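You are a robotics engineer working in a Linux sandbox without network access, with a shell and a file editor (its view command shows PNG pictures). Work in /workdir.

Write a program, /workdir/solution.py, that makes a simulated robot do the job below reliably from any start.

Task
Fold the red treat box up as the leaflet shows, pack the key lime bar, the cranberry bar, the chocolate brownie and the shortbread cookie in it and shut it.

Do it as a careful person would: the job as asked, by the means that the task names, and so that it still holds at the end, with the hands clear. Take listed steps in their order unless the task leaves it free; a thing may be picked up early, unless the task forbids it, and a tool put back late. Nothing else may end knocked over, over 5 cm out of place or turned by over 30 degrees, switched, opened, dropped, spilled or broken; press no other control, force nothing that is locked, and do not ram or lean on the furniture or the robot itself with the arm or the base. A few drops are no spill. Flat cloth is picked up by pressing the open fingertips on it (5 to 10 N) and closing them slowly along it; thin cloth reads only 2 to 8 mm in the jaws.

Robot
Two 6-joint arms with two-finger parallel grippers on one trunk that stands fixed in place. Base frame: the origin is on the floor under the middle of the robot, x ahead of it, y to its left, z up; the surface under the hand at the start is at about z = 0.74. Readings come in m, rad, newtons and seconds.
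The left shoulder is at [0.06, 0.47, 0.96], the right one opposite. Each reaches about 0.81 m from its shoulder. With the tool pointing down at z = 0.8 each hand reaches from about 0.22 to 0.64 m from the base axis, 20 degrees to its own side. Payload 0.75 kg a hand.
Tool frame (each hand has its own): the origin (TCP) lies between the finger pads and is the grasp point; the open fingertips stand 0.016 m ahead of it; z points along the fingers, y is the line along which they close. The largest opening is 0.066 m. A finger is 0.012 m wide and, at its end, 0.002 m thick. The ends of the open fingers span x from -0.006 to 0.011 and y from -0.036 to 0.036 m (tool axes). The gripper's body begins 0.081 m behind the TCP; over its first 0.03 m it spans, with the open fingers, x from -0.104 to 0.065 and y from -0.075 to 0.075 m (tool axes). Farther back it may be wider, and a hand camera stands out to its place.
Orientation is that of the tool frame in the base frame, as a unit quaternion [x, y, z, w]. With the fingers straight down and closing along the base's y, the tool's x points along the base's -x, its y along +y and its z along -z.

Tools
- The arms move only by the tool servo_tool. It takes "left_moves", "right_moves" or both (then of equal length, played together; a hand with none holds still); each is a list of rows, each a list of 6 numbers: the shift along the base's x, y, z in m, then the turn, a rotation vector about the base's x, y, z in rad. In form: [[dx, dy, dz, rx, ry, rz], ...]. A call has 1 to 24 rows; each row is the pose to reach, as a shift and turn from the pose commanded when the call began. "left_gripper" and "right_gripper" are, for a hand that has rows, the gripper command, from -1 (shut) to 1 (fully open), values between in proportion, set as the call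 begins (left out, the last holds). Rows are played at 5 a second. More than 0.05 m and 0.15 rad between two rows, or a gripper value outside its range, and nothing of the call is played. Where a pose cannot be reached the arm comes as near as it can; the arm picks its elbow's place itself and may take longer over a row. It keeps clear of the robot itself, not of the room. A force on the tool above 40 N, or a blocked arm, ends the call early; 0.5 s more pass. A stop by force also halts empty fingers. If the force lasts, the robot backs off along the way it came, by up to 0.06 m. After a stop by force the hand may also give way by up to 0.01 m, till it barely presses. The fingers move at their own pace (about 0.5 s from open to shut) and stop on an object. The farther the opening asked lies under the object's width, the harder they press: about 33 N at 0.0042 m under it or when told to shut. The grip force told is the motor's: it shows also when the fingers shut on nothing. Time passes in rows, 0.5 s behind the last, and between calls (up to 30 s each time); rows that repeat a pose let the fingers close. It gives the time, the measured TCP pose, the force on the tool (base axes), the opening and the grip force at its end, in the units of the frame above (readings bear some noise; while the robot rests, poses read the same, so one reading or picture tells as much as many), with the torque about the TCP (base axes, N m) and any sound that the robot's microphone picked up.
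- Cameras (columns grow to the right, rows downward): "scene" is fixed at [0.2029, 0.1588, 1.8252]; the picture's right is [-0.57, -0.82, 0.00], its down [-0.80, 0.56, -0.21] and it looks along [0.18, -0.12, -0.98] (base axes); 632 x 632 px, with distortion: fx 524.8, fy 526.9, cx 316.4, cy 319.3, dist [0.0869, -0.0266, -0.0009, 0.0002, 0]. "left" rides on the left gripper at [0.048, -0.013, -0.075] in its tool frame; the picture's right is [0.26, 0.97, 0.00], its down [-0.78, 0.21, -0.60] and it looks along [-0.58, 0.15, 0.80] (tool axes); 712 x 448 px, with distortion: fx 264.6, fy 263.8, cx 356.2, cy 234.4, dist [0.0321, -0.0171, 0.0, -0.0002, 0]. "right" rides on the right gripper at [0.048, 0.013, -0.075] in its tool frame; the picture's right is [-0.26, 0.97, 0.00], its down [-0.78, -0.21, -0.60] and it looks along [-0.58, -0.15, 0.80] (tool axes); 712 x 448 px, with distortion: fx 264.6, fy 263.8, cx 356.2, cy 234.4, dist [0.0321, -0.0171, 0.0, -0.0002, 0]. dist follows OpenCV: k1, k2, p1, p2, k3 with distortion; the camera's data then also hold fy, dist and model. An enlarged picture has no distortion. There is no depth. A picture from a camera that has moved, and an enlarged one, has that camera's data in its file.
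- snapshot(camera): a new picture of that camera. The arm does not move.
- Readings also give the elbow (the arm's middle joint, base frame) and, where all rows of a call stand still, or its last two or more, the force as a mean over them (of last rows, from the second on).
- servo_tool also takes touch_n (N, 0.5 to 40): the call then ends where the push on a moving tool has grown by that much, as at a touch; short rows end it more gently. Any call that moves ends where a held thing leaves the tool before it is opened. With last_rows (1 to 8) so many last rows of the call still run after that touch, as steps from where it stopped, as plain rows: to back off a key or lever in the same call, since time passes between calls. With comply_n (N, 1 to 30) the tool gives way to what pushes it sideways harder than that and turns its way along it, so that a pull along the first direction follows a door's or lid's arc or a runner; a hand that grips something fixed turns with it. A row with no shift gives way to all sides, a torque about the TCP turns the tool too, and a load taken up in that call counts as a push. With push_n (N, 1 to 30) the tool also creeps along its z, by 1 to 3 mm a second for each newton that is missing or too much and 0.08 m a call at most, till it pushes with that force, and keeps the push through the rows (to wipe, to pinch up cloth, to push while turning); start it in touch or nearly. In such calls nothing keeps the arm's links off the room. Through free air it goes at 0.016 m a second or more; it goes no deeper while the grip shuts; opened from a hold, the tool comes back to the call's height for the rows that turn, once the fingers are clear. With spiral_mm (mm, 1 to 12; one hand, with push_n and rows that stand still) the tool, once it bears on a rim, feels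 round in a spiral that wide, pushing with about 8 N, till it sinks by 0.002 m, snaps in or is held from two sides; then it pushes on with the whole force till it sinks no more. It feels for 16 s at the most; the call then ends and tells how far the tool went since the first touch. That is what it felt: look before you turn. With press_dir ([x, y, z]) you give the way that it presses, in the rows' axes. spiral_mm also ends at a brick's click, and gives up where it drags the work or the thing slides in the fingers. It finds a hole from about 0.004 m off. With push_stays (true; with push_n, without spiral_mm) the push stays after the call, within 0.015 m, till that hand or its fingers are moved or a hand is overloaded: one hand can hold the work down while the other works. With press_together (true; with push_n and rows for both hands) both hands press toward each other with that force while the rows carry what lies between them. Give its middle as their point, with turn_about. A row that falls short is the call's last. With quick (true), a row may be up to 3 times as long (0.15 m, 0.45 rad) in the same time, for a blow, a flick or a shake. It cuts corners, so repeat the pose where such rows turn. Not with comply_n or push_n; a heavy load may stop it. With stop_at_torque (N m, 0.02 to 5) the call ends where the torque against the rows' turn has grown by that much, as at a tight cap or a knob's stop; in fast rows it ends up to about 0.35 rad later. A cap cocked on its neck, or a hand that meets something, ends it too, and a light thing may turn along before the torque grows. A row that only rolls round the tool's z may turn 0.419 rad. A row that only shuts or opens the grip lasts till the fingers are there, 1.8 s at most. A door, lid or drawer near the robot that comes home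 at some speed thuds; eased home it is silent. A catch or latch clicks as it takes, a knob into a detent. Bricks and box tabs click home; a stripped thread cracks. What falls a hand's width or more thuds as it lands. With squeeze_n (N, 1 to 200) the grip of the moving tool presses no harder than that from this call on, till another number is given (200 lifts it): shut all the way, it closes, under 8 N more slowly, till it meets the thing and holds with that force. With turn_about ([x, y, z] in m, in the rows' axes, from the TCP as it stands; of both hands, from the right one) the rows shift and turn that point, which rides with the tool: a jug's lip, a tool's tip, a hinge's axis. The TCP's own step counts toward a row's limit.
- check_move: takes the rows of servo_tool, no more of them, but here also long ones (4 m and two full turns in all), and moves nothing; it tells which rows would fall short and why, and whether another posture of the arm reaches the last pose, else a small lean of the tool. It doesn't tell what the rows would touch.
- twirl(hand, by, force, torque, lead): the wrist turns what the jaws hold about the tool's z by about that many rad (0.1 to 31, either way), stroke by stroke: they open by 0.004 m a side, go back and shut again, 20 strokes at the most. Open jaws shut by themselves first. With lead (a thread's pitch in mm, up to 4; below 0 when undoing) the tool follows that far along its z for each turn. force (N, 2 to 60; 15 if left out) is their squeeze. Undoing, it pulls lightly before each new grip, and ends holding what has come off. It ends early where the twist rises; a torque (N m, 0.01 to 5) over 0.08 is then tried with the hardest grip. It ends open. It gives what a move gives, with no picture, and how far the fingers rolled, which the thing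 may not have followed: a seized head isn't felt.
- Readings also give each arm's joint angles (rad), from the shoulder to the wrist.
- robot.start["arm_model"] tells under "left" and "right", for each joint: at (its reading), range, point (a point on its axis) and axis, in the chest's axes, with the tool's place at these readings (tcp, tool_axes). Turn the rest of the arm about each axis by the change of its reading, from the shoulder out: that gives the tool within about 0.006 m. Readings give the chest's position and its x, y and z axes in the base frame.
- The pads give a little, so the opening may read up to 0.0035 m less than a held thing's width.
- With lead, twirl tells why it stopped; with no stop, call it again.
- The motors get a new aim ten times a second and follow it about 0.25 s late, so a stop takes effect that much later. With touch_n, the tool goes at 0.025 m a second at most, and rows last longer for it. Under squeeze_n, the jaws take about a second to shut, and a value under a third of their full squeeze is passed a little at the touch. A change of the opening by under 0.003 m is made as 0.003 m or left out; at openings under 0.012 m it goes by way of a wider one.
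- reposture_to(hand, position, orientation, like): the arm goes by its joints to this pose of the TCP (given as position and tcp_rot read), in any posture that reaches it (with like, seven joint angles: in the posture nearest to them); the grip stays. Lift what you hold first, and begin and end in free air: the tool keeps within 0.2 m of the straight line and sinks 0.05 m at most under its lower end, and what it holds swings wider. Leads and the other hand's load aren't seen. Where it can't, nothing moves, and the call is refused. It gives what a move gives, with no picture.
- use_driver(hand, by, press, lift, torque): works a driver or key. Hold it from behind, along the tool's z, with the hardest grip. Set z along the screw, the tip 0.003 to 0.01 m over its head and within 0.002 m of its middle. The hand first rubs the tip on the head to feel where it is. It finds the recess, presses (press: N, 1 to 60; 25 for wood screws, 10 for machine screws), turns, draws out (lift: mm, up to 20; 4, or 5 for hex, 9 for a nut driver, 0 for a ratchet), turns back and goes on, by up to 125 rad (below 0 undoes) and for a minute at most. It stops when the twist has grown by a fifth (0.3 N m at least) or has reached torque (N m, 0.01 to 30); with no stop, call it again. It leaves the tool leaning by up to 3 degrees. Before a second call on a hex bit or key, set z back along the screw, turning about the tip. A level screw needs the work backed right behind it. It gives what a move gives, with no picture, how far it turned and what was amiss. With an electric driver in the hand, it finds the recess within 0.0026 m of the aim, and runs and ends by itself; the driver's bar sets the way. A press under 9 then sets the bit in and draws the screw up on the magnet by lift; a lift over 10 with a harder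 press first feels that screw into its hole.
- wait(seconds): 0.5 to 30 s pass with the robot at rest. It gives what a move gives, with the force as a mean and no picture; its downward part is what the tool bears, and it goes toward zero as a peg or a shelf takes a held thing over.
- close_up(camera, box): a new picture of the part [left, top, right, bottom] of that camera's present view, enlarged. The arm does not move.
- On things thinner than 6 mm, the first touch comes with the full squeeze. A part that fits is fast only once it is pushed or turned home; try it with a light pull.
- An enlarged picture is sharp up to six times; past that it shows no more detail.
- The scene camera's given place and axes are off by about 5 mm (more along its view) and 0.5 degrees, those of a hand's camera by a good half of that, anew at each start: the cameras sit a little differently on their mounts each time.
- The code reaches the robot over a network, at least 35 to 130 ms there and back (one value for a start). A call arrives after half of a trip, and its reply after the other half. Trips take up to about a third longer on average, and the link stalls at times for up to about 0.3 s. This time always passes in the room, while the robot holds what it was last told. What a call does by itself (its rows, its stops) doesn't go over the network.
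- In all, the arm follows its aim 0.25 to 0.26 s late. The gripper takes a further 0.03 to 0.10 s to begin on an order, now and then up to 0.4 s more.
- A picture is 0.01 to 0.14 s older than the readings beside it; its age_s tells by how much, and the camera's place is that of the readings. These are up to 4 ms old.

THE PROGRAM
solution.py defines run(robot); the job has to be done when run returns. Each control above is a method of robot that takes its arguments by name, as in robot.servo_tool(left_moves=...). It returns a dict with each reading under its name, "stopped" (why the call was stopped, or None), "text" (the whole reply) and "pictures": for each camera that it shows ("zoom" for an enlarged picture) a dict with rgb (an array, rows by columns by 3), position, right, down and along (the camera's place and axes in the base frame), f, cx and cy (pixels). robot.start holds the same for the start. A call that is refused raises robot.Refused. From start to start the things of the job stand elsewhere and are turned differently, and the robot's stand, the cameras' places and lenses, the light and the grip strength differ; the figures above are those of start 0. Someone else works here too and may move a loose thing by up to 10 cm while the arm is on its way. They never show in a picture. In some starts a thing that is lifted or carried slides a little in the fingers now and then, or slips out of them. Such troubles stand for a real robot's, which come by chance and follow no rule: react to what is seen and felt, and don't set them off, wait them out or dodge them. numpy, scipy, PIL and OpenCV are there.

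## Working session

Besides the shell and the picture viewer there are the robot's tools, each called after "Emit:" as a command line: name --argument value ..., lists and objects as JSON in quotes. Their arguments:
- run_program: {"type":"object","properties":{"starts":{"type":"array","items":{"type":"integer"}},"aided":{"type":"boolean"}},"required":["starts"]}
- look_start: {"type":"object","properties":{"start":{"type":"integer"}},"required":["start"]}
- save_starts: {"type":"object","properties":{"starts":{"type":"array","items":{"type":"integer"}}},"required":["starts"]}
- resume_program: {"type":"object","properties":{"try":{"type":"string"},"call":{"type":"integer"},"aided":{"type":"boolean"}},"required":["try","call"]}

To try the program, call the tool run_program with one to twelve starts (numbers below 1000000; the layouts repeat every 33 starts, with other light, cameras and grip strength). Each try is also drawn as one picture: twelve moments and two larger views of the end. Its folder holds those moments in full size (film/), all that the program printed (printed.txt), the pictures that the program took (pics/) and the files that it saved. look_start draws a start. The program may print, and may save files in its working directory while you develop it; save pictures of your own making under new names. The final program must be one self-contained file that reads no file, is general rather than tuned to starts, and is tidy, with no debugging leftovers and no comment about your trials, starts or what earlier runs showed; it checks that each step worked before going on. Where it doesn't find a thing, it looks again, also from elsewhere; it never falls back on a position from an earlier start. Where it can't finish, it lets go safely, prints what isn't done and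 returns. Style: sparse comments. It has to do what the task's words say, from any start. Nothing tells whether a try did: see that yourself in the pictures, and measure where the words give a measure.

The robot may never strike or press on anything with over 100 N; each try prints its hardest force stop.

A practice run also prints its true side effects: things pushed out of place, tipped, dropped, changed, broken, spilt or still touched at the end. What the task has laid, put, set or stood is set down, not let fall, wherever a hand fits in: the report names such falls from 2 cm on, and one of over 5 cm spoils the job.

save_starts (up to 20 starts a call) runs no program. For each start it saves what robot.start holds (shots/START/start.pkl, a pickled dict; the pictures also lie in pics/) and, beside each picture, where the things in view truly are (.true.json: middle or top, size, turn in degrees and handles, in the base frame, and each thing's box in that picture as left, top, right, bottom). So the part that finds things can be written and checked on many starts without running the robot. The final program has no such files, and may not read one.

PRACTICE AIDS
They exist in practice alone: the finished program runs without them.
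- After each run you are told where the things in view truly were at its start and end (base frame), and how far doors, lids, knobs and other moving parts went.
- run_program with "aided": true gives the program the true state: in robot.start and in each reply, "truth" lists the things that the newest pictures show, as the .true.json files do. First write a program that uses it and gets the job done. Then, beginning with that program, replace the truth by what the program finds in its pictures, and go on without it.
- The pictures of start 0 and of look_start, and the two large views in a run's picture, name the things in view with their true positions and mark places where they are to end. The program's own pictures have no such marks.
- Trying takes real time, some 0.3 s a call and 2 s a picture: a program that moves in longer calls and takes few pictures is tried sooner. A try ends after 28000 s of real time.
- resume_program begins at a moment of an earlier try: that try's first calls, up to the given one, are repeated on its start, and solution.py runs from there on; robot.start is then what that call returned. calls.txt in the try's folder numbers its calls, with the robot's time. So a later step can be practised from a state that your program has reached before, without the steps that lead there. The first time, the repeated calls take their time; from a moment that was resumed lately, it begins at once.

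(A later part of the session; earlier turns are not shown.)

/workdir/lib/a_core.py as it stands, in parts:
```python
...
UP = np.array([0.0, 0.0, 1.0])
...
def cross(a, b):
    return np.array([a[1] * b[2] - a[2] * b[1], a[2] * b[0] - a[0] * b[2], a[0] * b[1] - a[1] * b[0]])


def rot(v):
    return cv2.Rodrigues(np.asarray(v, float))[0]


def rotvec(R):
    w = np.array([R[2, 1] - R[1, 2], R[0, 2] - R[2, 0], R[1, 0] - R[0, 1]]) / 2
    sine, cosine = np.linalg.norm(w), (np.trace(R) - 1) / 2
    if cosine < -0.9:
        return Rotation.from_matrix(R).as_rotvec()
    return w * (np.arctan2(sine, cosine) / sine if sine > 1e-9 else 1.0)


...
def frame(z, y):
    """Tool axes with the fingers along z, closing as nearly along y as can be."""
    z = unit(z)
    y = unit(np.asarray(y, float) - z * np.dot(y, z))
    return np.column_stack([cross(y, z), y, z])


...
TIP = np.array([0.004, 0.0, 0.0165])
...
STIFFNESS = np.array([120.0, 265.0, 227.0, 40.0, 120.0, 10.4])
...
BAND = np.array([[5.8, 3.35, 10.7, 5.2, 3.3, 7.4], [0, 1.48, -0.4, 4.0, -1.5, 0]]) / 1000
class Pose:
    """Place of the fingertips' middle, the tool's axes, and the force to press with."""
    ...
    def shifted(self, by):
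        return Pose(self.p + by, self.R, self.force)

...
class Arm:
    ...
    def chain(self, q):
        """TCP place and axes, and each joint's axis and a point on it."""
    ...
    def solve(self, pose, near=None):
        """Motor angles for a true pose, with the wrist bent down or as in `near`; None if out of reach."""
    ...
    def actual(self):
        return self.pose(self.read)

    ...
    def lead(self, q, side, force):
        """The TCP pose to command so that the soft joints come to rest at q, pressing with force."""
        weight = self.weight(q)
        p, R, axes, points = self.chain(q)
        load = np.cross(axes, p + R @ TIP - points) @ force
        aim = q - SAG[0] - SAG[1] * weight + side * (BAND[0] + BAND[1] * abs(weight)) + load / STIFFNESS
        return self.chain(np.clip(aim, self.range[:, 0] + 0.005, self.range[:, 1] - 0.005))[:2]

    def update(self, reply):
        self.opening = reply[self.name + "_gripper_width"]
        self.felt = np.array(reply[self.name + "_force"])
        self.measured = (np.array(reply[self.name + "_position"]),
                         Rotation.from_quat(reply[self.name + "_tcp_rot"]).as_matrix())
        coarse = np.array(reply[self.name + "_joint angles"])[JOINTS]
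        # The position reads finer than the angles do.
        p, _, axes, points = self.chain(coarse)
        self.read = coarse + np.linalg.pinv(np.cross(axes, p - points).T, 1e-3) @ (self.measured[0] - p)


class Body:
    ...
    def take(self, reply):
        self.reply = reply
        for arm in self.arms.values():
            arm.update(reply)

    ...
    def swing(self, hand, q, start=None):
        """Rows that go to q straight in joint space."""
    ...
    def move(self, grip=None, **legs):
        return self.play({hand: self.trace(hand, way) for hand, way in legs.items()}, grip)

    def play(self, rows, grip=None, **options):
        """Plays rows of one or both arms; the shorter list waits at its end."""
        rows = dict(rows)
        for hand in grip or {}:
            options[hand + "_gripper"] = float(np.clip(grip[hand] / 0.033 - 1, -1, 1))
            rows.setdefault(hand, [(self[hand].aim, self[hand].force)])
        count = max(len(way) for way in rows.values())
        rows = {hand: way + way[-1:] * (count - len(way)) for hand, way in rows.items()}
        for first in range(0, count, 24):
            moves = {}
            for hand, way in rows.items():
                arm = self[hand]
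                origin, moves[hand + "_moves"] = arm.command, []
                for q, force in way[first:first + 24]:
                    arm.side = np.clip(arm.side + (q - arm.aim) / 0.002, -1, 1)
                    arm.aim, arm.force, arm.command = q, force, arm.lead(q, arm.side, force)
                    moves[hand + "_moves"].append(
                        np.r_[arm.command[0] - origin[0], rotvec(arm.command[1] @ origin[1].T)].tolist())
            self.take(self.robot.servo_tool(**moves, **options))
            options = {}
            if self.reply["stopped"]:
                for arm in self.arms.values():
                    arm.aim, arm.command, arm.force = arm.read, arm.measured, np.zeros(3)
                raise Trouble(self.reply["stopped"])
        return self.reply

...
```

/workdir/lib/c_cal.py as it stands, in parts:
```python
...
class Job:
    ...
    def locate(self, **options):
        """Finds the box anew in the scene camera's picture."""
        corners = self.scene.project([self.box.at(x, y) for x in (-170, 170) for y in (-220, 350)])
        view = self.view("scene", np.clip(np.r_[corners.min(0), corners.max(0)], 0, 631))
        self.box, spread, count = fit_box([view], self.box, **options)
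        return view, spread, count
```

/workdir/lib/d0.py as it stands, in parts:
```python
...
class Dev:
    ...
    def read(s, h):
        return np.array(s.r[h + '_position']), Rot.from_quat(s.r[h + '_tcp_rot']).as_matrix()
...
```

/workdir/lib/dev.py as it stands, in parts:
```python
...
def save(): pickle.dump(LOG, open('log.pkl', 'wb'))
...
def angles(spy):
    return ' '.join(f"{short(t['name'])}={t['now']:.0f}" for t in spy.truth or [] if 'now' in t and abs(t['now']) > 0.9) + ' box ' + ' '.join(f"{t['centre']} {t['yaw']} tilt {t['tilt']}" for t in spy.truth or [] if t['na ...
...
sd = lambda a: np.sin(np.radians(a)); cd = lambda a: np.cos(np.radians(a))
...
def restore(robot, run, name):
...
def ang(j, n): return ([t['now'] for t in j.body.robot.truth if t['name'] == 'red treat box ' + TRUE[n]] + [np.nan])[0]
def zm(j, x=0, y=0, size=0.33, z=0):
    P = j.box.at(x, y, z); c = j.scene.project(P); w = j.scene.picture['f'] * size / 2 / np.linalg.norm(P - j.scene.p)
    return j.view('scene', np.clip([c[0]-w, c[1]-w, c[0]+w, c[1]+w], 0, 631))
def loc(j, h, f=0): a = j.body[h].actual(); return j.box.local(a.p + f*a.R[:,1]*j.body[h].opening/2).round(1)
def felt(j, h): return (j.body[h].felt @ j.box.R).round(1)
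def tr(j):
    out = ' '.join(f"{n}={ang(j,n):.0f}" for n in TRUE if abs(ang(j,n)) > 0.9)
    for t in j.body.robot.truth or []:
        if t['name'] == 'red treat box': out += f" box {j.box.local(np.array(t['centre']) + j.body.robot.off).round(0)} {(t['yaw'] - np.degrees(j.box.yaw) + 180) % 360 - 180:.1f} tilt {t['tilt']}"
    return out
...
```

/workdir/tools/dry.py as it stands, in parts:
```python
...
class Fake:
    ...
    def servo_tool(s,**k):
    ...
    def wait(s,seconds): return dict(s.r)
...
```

```bash
cd /workdir
python3 - <<'E'
s=open('/workdir/lib/a_core.py').read()
i=s.index("        count = max(len(way) for way in rows.values())"); j=s.index("            self.take(self.robot.servo_tool(**moves")
s=s[:i]+'''        commands = []
        for i in range(max(len(way) for way in rows.values())):
            ends = {hand: (self[hand].command, self[hand].head_for(*way[min(i, len(way) - 1)]))
                    for hand, way in rows.items()}
            count = 1 + int(max(max(np.linalg.norm(b[0] - a[0]) / 0.049, np.linalg.norm(rotvec(b[1] @ a[1].T)) / 0.145)
                                for a, b in ends.values()))
            commands += [{hand: (a[0] + (b[0] - a[0]) * part, rot(rotvec(b[1] @ a[1].T) * part) @ a[1])
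                          for hand, (a, b) in ends.items()} for part in np.arange(1, count + 1) / count]
        for first in range(0, len(commands), 24):
            batch = commands[first:first + 24]
            moves = {hand + "_moves": [np.r_[row[hand][0] - p, rotvec(row[hand][1] @ R.T)].tolist() for row in batch]
                     for hand, (p, R) in origins.items()}
            origins = batch[-1]
'''+s[j:]
s=s.replace("        commands = []\n","        commands, origins = [], {hand: self[hand].command for hand in rows}\n")
s=s.replace('''    def update(self, reply):''','''    def head_for(self, q, force):
        self.side = np.clip(self.side + (q - self.aim) / 0.002, -1, 1)
        self.aim, self.force, self.command = q, force, self.lead(q, self.side, force)
        return self.command

    def push(self):
        """The force that the fingertips put on things, judged from how far the joints lag."""
        p, R, axes, points = self.chain(self.read)
        levers, weights = np.cross(axes, p + R @ TIP - points), 1 / (STIFFNESS * BAND[0])
        return self.force + np.linalg.lstsq(levers * weights[:, None], (self.aim - self.read) * STIFFNESS * weights)[0]

    def update(self, reply):''')
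open('/workdir/lib/a_core.py','w').write(s)
s=open('/workdir/lib/dev.py').read()
s=s.replace("def felt(j, h): return (j.body[h].felt @ j.box.R).round(1)","def felt(j, h): return f'F{(j.body[h].felt @ j.box.R).round(0)} P{(j.body[h].push() @ j.box.R).round(0)}'")
open('/workdir/lib/dev.py','w').write(s)
E
cat > exp/e10.py <<'E'
def run(robot):
    j = restore(robot, '017_start18', 'moved'); b = j.body; L, Rt = b['left'], b['right']
    try:
        for S, A in ((12,6), (12,0)):
            B, D = j.box.at, j.box.way
            R0 = frame(D(0.045, sd(20), -cd(20)), D(-1, 0, 0)); at = B(-73.5, -40, 2.7)
            def P(a, w, F=(0,0,0), up=0):
                R = rot(D(0,1,0)*np.radians(a)) @ R0
                return Pose(at + UP*up/1000 + R[:,1]*w/2, R, F)
            b.play({'left': b.swing('left', L.solve(P(0, .066, up=40)))}, dict(left=0.066))
            b.move(left=[P(0,.066,up=8), (P(0,.066), 0.003), P(0,.066,-UP*16)]); zm(j,-60); print('-- S', S, loc(j,'left',-1), loc(j,'left',1), felt(j,'left'))
            b.play({}, dict(left=0), squeeze_n=S); b.take(b.robot.wait(seconds=0.5))
            print(L.opening, b.reply['left_grip_force'], loc(j,'left',-1), loc(j,'left',1), felt(j,'left'), tr(j))
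            at = B(*loc(j,'left',-1))
            for a in (5,10,15,20,25,30,35):
                b.move(left=[(P(a, L.opening, D(A,0,-20)), 0.003)]); print(a, L.opening, b.reply['left_grip_force'], loc(j,'left',-1), loc(j,'left',1), felt(j,'left'), ang(j,'far side'))
                if L.opening < 0.04: break
            zm(j,-60); print(tr(j)); here = L.actual()
            b.move(left=[here]); b.play({}, dict(left=0.066)); b.move(left=[here.shifted(UP*0.02), P(0,.066,up=60)]); j.locate(reaches=(30,16,8,4,3), creases=['far side']); print(tr(j), j.box.angles['far side'])
            if ang(j,'far side') > 5: break
    finally: save()
E
./mk exp/e10.py
```

```text
(no output)
```

Emit:
resume_program --try "runs/017_start18" --call 47 --aided true

```text
start 18: the program ran to its end; ended at 112 s after 17 calls; force stops 0; side effects: none; picture: runs/020_start18/film.png
truly, at the start (base frame, m): red treat box middle [0.424, 0.149, 0.741], turned -175.0 degrees; key lime bar middle [0.431, 0.468, 0.749], turned -144.0 degrees; red treat box inside top [0.424, 0.148, 0.743], turned -175.0 degrees; cranberry bar middle [0.326, 0.401, 0.749], turned -169.0 degrees; chocolate brownie middle [0.588, 0.349, 0.749], turned 123.0 degrees; shortbread cookie middle [0.48, -0.237, 0.749], turned 94.0 degrees; red treat box right back ear middle [0.323, 0.035, 0.741], turned to 0.0 degrees (shut 90.0, open 0.0); red treat box right lid wing middle [0.342, -0.068, 0.741], turned to 0.0 degrees (shut 90.0, open 0.0); red treat box inner wall middle [0.41, 0.309, 0.741], turned to 0.0 degrees (shut 90.0, open 0.0); red treat box wall top middle [0.412, 0.282, 0.741], turned to -0.0 degrees (shut 90.0, open 0.0); red treat box right side middle [0.314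, 0.14, 0.741], turned to 0.0 degrees (shut 90.0, open 0.0); red treat box front wall middle [0.415, 0.255, 0.741], turned to -0.0 degrees (shut 90.0, open 0.0); red treat box back wall middle [0.433, 0.044, 0.741], turned to -0.0 degrees (shut 90.0, open 0.0); red treat box lid middle [0.442, -0.056, 0.741], turned to 0.0 degrees (shut 90.0, open 0.0); red treat box left front ear middle [0.525, 0.266, 0.741], turned to -0.0 degrees (shut 90.0, open 0.0); red treat box right front ear middle [0.304, 0.247, 0.741], turned to -0.0 degrees (shut 90.0, open 0.0)
truly, at the end (base frame, m): red treat box middle [0.42, 0.054, 0.742], turned -171.0 degrees; key lime bar middle [0.431, 0.468, 0.749], turned -144.0 degrees; red treat box inside top [0.421, 0.052, 0.743], turned -171.0 degrees; cranberry bar middle [0.326, 0.401, 0.749], turned -169.0 degrees; chocolate brownie middle [0.588, 0.349, 0.749], turned 123.0 degrees; shortbread cookie middle [0.485, -0.289, 0.749], turned 89.0 degrees; red treat box left side middle [0.529, 0.072, 0.746], turned to 9.9 degrees (shut 90.0, open 0.0); red treat box left front ear middle [0.512, 0.178, 0.746], turned to 0.0 degrees (shut 90.0, open 0.0); red treat box left back ear middle [0.546, -0.032, 0.746], turned to 0.1 degrees (shut 90.0, open 0.0); red treat box front wall middle [0.403, 0.158, 0.742], turned to 0.2 degrees (shut 90.0, open 0.0); red treat box wall top middle [0.399, 0.185, 0.742], turned to -0.0 degrees (shut 90.0, open 0.0); leaflet middle [0.729, 0.072, 0.873], turned -87.0 degrees; red treat box inner wall middle [0.395, 0.212, 0.742], turned to -0.0 degrees (shut 90.0, open 0.0); red treat box back wall middle [0.437, -0.05, 0.742], turned to -0.0 degrees (shut 90.0, open 0.0); red treat box right side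 middle [0.311, 0.036, 0.742], turned to 0.1 degrees (shut 90.0, open 0.0); red treat box left lid wing middle [0.553, -0.137, 0.742], turned to 0.1 degrees (shut 90.0, open 0.0)
truly, parts that move: red treat box right back ear turns from 90 (shut) to 0 (open) degrees: 0 at the start, 0 to 0.3 on the way, 0.3 at the end; red treat box right lid wing turns from 90 (shut) to 0 (open) degrees: 0 at the start, 0 to 0.1 on the way, 0.1 at the end; red treat box inner wall turns from 90 (shut) to 0 (open) degrees: 0 at the start, 0 to 0 on the way, -0 at the end; red treat box wall top turns from 90 (shut) to 0 (open) degrees: -0 at the start, -0 to -0 on the way, -0 at the end; red treat box right side turns from 90 (shut) to 0 (open) degrees: 0 at the start, 0 to 0.2 on the way, 0.1 at the end; red treat box front wall turns from 90 (shut) to 0 (open) degrees: -0 at the start, -0 to 0.3 on the way, 0.2 at the end; red treat box back wall turns from 90 (shut) to 0 (open) degrees: -0 at the start, -0 to 0.2 on the way, -0 at the end; red treat box lid turns from 90 (shut) to 0 (open) degrees: 0 at the start, 0 to 0 on the way, 0 at the end
-- S 12 [-70.9 -38.3   3. ] [-135.9  -36.5    0.2] F[-1. -1. 22.] P[ -2.   2. -17.]
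0.0621 10.2 [-73.8 -38.2   2.9] [-135.8  -36.6    0.5] F[ 0. -0. 22.] P[ -1.   0. -16.]  box [-2. -0.  0.] 0.3 tilt 0
5 0.061 9.4 [-71.4 -39.8   2.8] [-132.3  -38.9    5.1] F[-8.  3. 15.] P[  4.   2. -23.] 5.5
10 0.0608 9.9 [-70.6 -39.8   2.8] [-131.   -39.2    9.9] F[-11.   5.  14.] P[  1.   4. -24.] 11.3
15 0.0602 10.6 [-70.  -39.9   3. ] [-128.8  -39.4   15.5] F[-10.   4.  15.] P[  3.   3. -25.] 18.3
20 0.0597 9.6 [-69.8 -39.9   2.9] [-126.9  -39.6   20.3] F[-9.  5. 15.] P[  2.   3. -25.] 24.3
25 0.0583 8.8 [-70.4 -39.9   3. ] [-124.5  -39.7   24.6] F[-9.  4. 16.] P[  1.   4. -25.] 30.4
30 0.0443 0.0 [-72.2 -40.2   3.1] [-111.9  -39.6   22.8] F[-5.  1. 16.] P[ -4.   7. -26.] 9.9
35 0.0 1.1 [-76.  -39.4   2.9] [-76.  -39.4   2.9] F[-1.  0. 10.] P[ -4.   5. -23.] 9.9
far side=10 box [-2. -0.  0.] 0.3 tilt 0
far side=10 box [0. 0. 1.] 0.0 tilt 0 18.05940981660373
```

```bash
cd /workdir; ls; cat mk; wc -l lib/*.py exp/*.py
```

```text
exp
lib
mk
pics
runs
shots
solution.py
start0
tools
view
#!/bin/bash
cat lib/a_core.py lib/b_see.py lib/c_*.py lib/dev.py "$@" > solution.py
  287 lib/a_core.py
  259 lib/b_see.py
   84 lib/c_cal.py
   44 lib/d0.py
   69 lib/dev.py
   24 lib/k0.py
   32 exp/e1.py
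   21 exp/e10.py
   27 exp/e2.py
   39 exp/e3.py
   23 exp/e4.py
   25 exp/e5.py
   24 exp/e6.py
    6 exp/e7.py
   14 exp/e8.py
   22 exp/e9.py
 1000 total
```

```bash
cd /workdir; cat lib/a_core.py
```

```text
"""Folds the red treat box, packs the four treats in it and shuts it."""
import cv2
import numpy as np
from scipy.optimize import least_squares
from scipy.spatial.transform import Rotation

UP = np.array([0.0, 0.0, 1.0])
HANDS = ("left", "right")


class Trouble(Exception):
    """A step cannot be done."""


def unit(v):
    v = np.asarray(v, float)
    return v / np.linalg.norm(v)


def cross(a, b):
    return np.array([a[1] * b[2] - a[2] * b[1], a[2] * b[0] - a[0] * b[2], a[0] * b[1] - a[1] * b[0]])


def rot(v):
    return cv2.Rodrigues(np.asarray(v, float))[0]


def rotvec(R):
    w = np.array([R[2, 1] - R[1, 2], R[0, 2] - R[2, 0], R[1, 0] - R[0, 1]]) / 2
    sine, cosine = np.linalg.norm(w), (np.trace(R) - 1) / 2
    if cosine < -0.9:
        return Rotation.from_matrix(R).as_rotvec()
    return w * (np.arctan2(sine, cosine) / sine if sine > 1e-9 else 1.0)


def orthonormal(M):
    U, _, V = np.linalg.svd(M)
    return U @ V


def frame(z, y):
    """Tool axes with the fingers along z, closing as nearly along y as can be."""
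    z = unit(z)
    y = unit(np.asarray(y, float) - z * np.dot(y, z))
    return np.column_stack([cross(y, z), y, z])


# ---------------------------------------------------------------- arms

TIP = np.array([0.004, 0.0, 0.0165])
JOINTS = [0, 1, 3, 4, 5, 6]
# Joint servos: stiffness, sag under the arm's weight, and the dead band of their friction.
STIFFNESS = np.array([120.0, 265.0, 227.0, 40.0, 120.0, 10.4])
SAG = np.array([[0, 3.46, -2.65, -0.9, -2.3, 0], [0, 2.2, 4.22, 6.2, 13.4, 0]]) / 1000
BAND = np.array([[5.8, 3.35, 10.7, 5.2, 3.3, 7.4], [0, 1.48, -0.4, 4.0, -1.5, 0]]) / 1000


class Pose:
    """Place of the fingertips' middle, the tool's axes, and the force to press with."""

    def __init__(self, p, R, force=(0, 0, 0)):
        self.p, self.R, self.force = np.array(p, float), R, np.array(force, float)

    def shifted(self, by):
        return Pose(self.p + by, self.R, self.force)

    def pressing(self, force):
        return Pose(self.p, self.R, force)

    def toward(self, other, part):
        return Pose(self.p + (other.p - self.p) * part, rot(rotvec(other.R @ self.R.T) * part) @ self.R,
                    self.force + (other.force - self.force) * part)


class Arm:
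    """Kinematics of one arm. True angles are the motors' readings plus `offsets`."""

    UPPER, CRANK, FORE, TOOL = 0.30586, 0.19611, 0.3, 0.1997

    def __init__(self, name, start):
        model = start["arm_model"][name]
        self.name = name
        self.range = np.array(model["range"])[JOINTS]
        self.shoulder = np.array(model["point"][1]) + np.round(start["chest position"], 3)
        self.sense = np.sign(model["axis"][0][2])
        self.offsets, self.shift = np.zeros(6), np.zeros(3)
        self.side, self.force = np.zeros(6), np.zeros(3)
        self.update(start)
        self.aim, self.command = self.read, self.measured
        camera, (p, R) = start["pictures"][name], self.chain(self.read)[:2]
        self.given_mount = (R.T @ (camera["position"] - p),
                            R.T @ orthonormal(np.column_stack([camera[k] for k in ("right", "down", "along")])))
        self.mount_error = np.zeros(6)

    def chain(self, q):
        """TCP place and axes, and each joint's axis and a point on it."""
        waist = rot(UP * self.sense * q[0])
        fore = waist @ rot([0, q[1] + q[2], 0])
        rolled = fore @ rot(UP * self.sense * q[3])
        R = rolled @ rot([0, q[4], 0]) @ rot(UP * self.sense * q[5])
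        elbow = self.shoulder + waist @ [np.sin(q[1] + self.CRANK), 0, np.cos(q[1] + self.CRANK)] * self.UPPER
        wrist = elbow + fore[:, 2] * self.FORE
        axes = np.array([UP * self.sense, waist[:, 1], waist[:, 1], fore[:, 2] * self.sense, rolled[:, 1],
                         R[:, 2] * self.sense])
        return wrist + R[:, 2] * self.TOOL, R, axes, np.array([self.shoulder] * 2 + [elbow] + [wrist] * 3)

    def pose(self, read):
        """True pose of the fingertips at these motor angles."""
        p, R = self.chain(read + self.offsets)[:2]
        return Pose(p + self.shift + R @ TIP, R)

    def camera(self, read):
        """True place and axes of the hand's camera at these motor angles."""
        p, R = self.chain(read + self.offsets)[:2]
        return (p + self.shift + R @ (self.given_mount[0] + self.mount_error[:3]),
                R @ rot(self.mount_error[3:]) @ self.given_mount[1])

    def calibrate(self, sightings):
        """Fits the arm's errors to sightings: motor angles, camera place, axes and their covariance."""
        prior = np.repeat([0.05, 0.015, 0.0035, 0.005], [6, 3, 3, 3])
        noise = np.diag(np.repeat([0.0005, 0.003], 3) ** 2)
        whiten = [np.linalg.inv(np.linalg.cholesky(s[3] + noise)) for s in sightings]

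        def misfits(x):
            self.offsets, self.shift, self.mount_error = x[:6], x[6:9], x[9:]
            rows = []
            for (read, p, R, _), W in zip(sightings, whiten):
                place, axes = self.camera(read)
                rows.append(W @ np.r_[place - p, rotvec(axes @ R.T)])
            return np.r_[np.ravel(rows), x / prior]

        x = least_squares(misfits, np.r_[self.offsets, self.shift, self.mount_error], x_scale=prior).x
        x = least_squares(misfits, x, x_scale=prior, loss="cauchy", f_scale=2).x
        return np.linalg.norm(misfits(x)[:-15].reshape(-1, 6), axis=1)

    def solve(self, pose, near=None):
        """Motor angles for a true pose, with the wrist bent down or as in `near`; None if out of reach."""
        wrist = pose.p - pose.R @ (TIP + UP * self.TOOL) - self.shift - self.shoulder
        cosine = (wrist @ wrist - self.UPPER ** 2 - self.FORE ** 2) / (2 * self.UPPER * self.FORE)
        if abs(cosine) > 0.995:
            return None
        bend, heading = np.arccos(cosine), np.arctan2(wrist[1], wrist[0])
        upper = np.arctan2(np.hypot(*wrist[:2]), wrist[2]) - np.arctan2(
            self.FORE * np.sin(bend), self.UPPER + self.FORE * cosine)
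        M = rot([0, -upper - bend, 0]) @ rot(-UP * heading) @ pose.R
        options = [np.array([heading * self.sense, upper - self.CRANK, bend + self.CRANK,
                             np.arctan2(s * M[1, 2], s * M[0, 2]) * self.sense, s * np.arccos(min(M[2, 2], 1.0)),
                             np.arctan2(s * M[2, 1], -s * M[2, 0]) * self.sense]) - self.offsets for s in (1, -1)]
        q = options[0] if near is None else min(options, key=lambda option: abs(option - near).max())
        if near is not None and abs(q - near).max() > 0.9:
            return None
        return q if np.all(q > self.range[:, 0] + 0.05) and np.all(q < self.range[:, 1] - 0.05) else None

    def goal(self):
        return self.pose(self.aim).pressing(self.force)

    def actual(self):
        return self.pose(self.read)

    def weight(self, q):
        """Torque of the arm's own weight on each joint."""
        p, R, axes, points = self.chain(q)
        masses = ((1, (points[1] + points[2]) / 2, 0.8), (2, (points[2] + points[4]) / 2, 0.75),
                  (5, p - R @ [0.01, 0, 0.11], 0.8))
        torque = np.zeros(6)
        for last, centre, mass in masses:
            torque[:last + 1] += (np.cross(axes, centre - points) @ UP)[:last + 1] * -9.81 * mass
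        return torque

    def lead(self, q, side, force):
        """The TCP pose to command so that the soft joints come to rest at q, pressing with force."""
        weight = self.weight(q)
        p, R, axes, points = self.chain(q)
        load = np.cross(axes, p + R @ TIP - points) @ force
        aim = q - SAG[0] - SAG[1] * weight + side * (BAND[0] + BAND[1] * abs(weight)) + load / STIFFNESS
        return self.chain(np.clip(aim, self.range[:, 0] + 0.005, self.range[:, 1] - 0.005))[:2]

    def head_for(self, q, force):
        self.side = np.clip(self.side + (q - self.aim) / 0.002, -1, 1)
        self.aim, self.force, self.command = q, force, self.lead(q, self.side, force)
        return self.command

    def push(self):
        """The force that the fingertips put on things, judged from how far the joints lag."""
        p, R, axes, points = self.chain(self.read)
        levers, weights = np.cross(axes, p + R @ TIP - points), 1 / (STIFFNESS * BAND[0])
        return self.force + np.linalg.lstsq(levers * weights[:, None], (self.aim - self.read) * STIFFNESS * weights)[0]

    def update(self, reply):
        self.opening = reply[self.name + "_gripper_width"]
        self.felt = np.array(reply[self.name + "_force"])
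        self.measured = (np.array(reply[self.name + "_position"]),
                         Rotation.from_quat(reply[self.name + "_tcp_rot"]).as_matrix())
        coarse = np.array(reply[self.name + "_joint angles"])[JOINTS]
        # The position reads finer than the angles do.
        p, _, axes, points = self.chain(coarse)
        self.read = coarse + np.linalg.pinv(np.cross(axes, p - points).T, 1e-3) @ (self.measured[0] - p)


class Body:
    """Moves both arms along true poses, making up for sag and friction."""

    def __init__(self, robot):
        self.robot = robot
        self.arms = {hand: Arm(hand, robot.start) for hand in HANDS}
        self.take(robot.start)

    def __getitem__(self, hand):
        return self.arms[hand]

    def take(self, reply):
        self.reply = reply
        for arm in self.arms.values():
            arm.update(reply)

    def anchor(self, hand, q):
        """Goes to q by the joints, after which the commanded pose is known exactly."""
        arm = self[hand]
        arm.side, arm.force = np.sign(q - arm.read) * (abs(q - arm.read) > 0.02), np.zeros(3)
        p, R = arm.lead(q, arm.side, arm.force)
        self.take(self.robot.reposture_to(hand=hand, position=p.tolist(), like=np.insert(q, 2, 0).tolist(),
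                                          orientation=Rotation.from_matrix(R).as_quat().tolist()))
        arm.aim, arm.command = q, (p, R)

    def trace(self, hand, legs, start=None):
        """Rows (angles, force) for straight legs, each a Pose or (Pose, metres a row)."""
        arm = self[hand]
        q, force = (arm.aim, arm.force) if start is None else start
        here, rows = arm.pose(q).pressing(force), []
        for leg in legs:
            to, step = leg if isinstance(leg, tuple) else (leg, 0.035)
            count = max(1, int(np.ceil(max(np.linalg.norm(to.p - here.p) / step,
                                           np.linalg.norm(rotvec(to.R @ here.R.T)) / min(0.12, step * 15),
                                           np.linalg.norm(to.force - here.force) / 6) - 0.01)))
            for i in range(1, count + 1):
                pose = here.toward(to, i / count)
                q = arm.solve(pose, q)
                if q is None:
                    raise Trouble(f"the {hand} hand cannot reach {np.round(pose.p, 3)}")
                rows.append((q, pose.force))
            here = to
        return rows

    def swing(self, hand, q, start=None):
        """Rows that go to q straight in joint space."""
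        arm = self[hand]
        first = arm.aim if start is None else start
        poses = [arm.pose(first + (q - first) * part) for part in np.linspace(0, 1, 9)]
        count = int(np.ceil(8 * max(max(np.linalg.norm(b.p - a.p) / 0.04, np.linalg.norm(rotvec(b.R @ a.R.T)) / 0.125)
                                    for a, b in zip(poses, poses[1:]))))
        count = max(count, int(abs(q - first).max() / 0.25) + 1)
        return [(first + (q - first) * i / count, np.zeros(3)) for i in range(1, count + 1)]

    def move(self, grip=None, **legs):
        return self.play({hand: self.trace(hand, way) for hand, way in legs.items()}, grip)

    def play(self, rows, grip=None, **options):
        """Plays rows of one or both arms; the shorter list waits at its end."""
        rows = dict(rows)
        for hand in grip or {}:
            options[hand + "_gripper"] = float(np.clip(grip[hand] / 0.033 - 1, -1, 1))
            rows.setdefault(hand, [(self[hand].aim, self[hand].force)])
        commands, origins = [], {hand: self[hand].command for hand in rows}
        for i in range(max(len(way) for way in rows.values())):
            ends = {hand: (self[hand].command, self[hand].head_for(*way[min(i, len(way) - 1)]))
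                    for hand, way in rows.items()}
            count = 1 + int(max(max(np.linalg.norm(b[0] - a[0]) / 0.049, np.linalg.norm(rotvec(b[1] @ a[1].T)) / 0.145)
                                for a, b in ends.values()))
            commands += [{hand: (a[0] + (b[0] - a[0]) * part, rot(rotvec(b[1] @ a[1].T) * part) @ a[1])
                          for hand, (a, b) in ends.items()} for part in np.arange(1, count + 1) / count]
        for first in range(0, len(commands), 24):
            batch = commands[first:first + 24]
            moves = {hand + "_moves": [np.r_[row[hand][0] - p, rotvec(row[hand][1] @ R.T)].tolist() for row in batch]
                     for hand, (p, R) in origins.items()}
            origins = batch[-1]
            self.take(self.robot.servo_tool(**moves, **options))
            options = {}
            if self.reply["stopped"]:
                for arm in self.arms.values():
                    arm.aim, arm.command, arm.force = arm.read, arm.measured, np.zeros(3)
                raise Trouble(self.reply["stopped"])
        return self.reply

    def look(self, camera, box=None):
        if box is None:
            return self.robot.snapshot(camera=camera)["pictures"][camera]
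        return self.robot.close_up(camera=camera, box=[int(v) for v in box])["pictures"]["zoom"]
```

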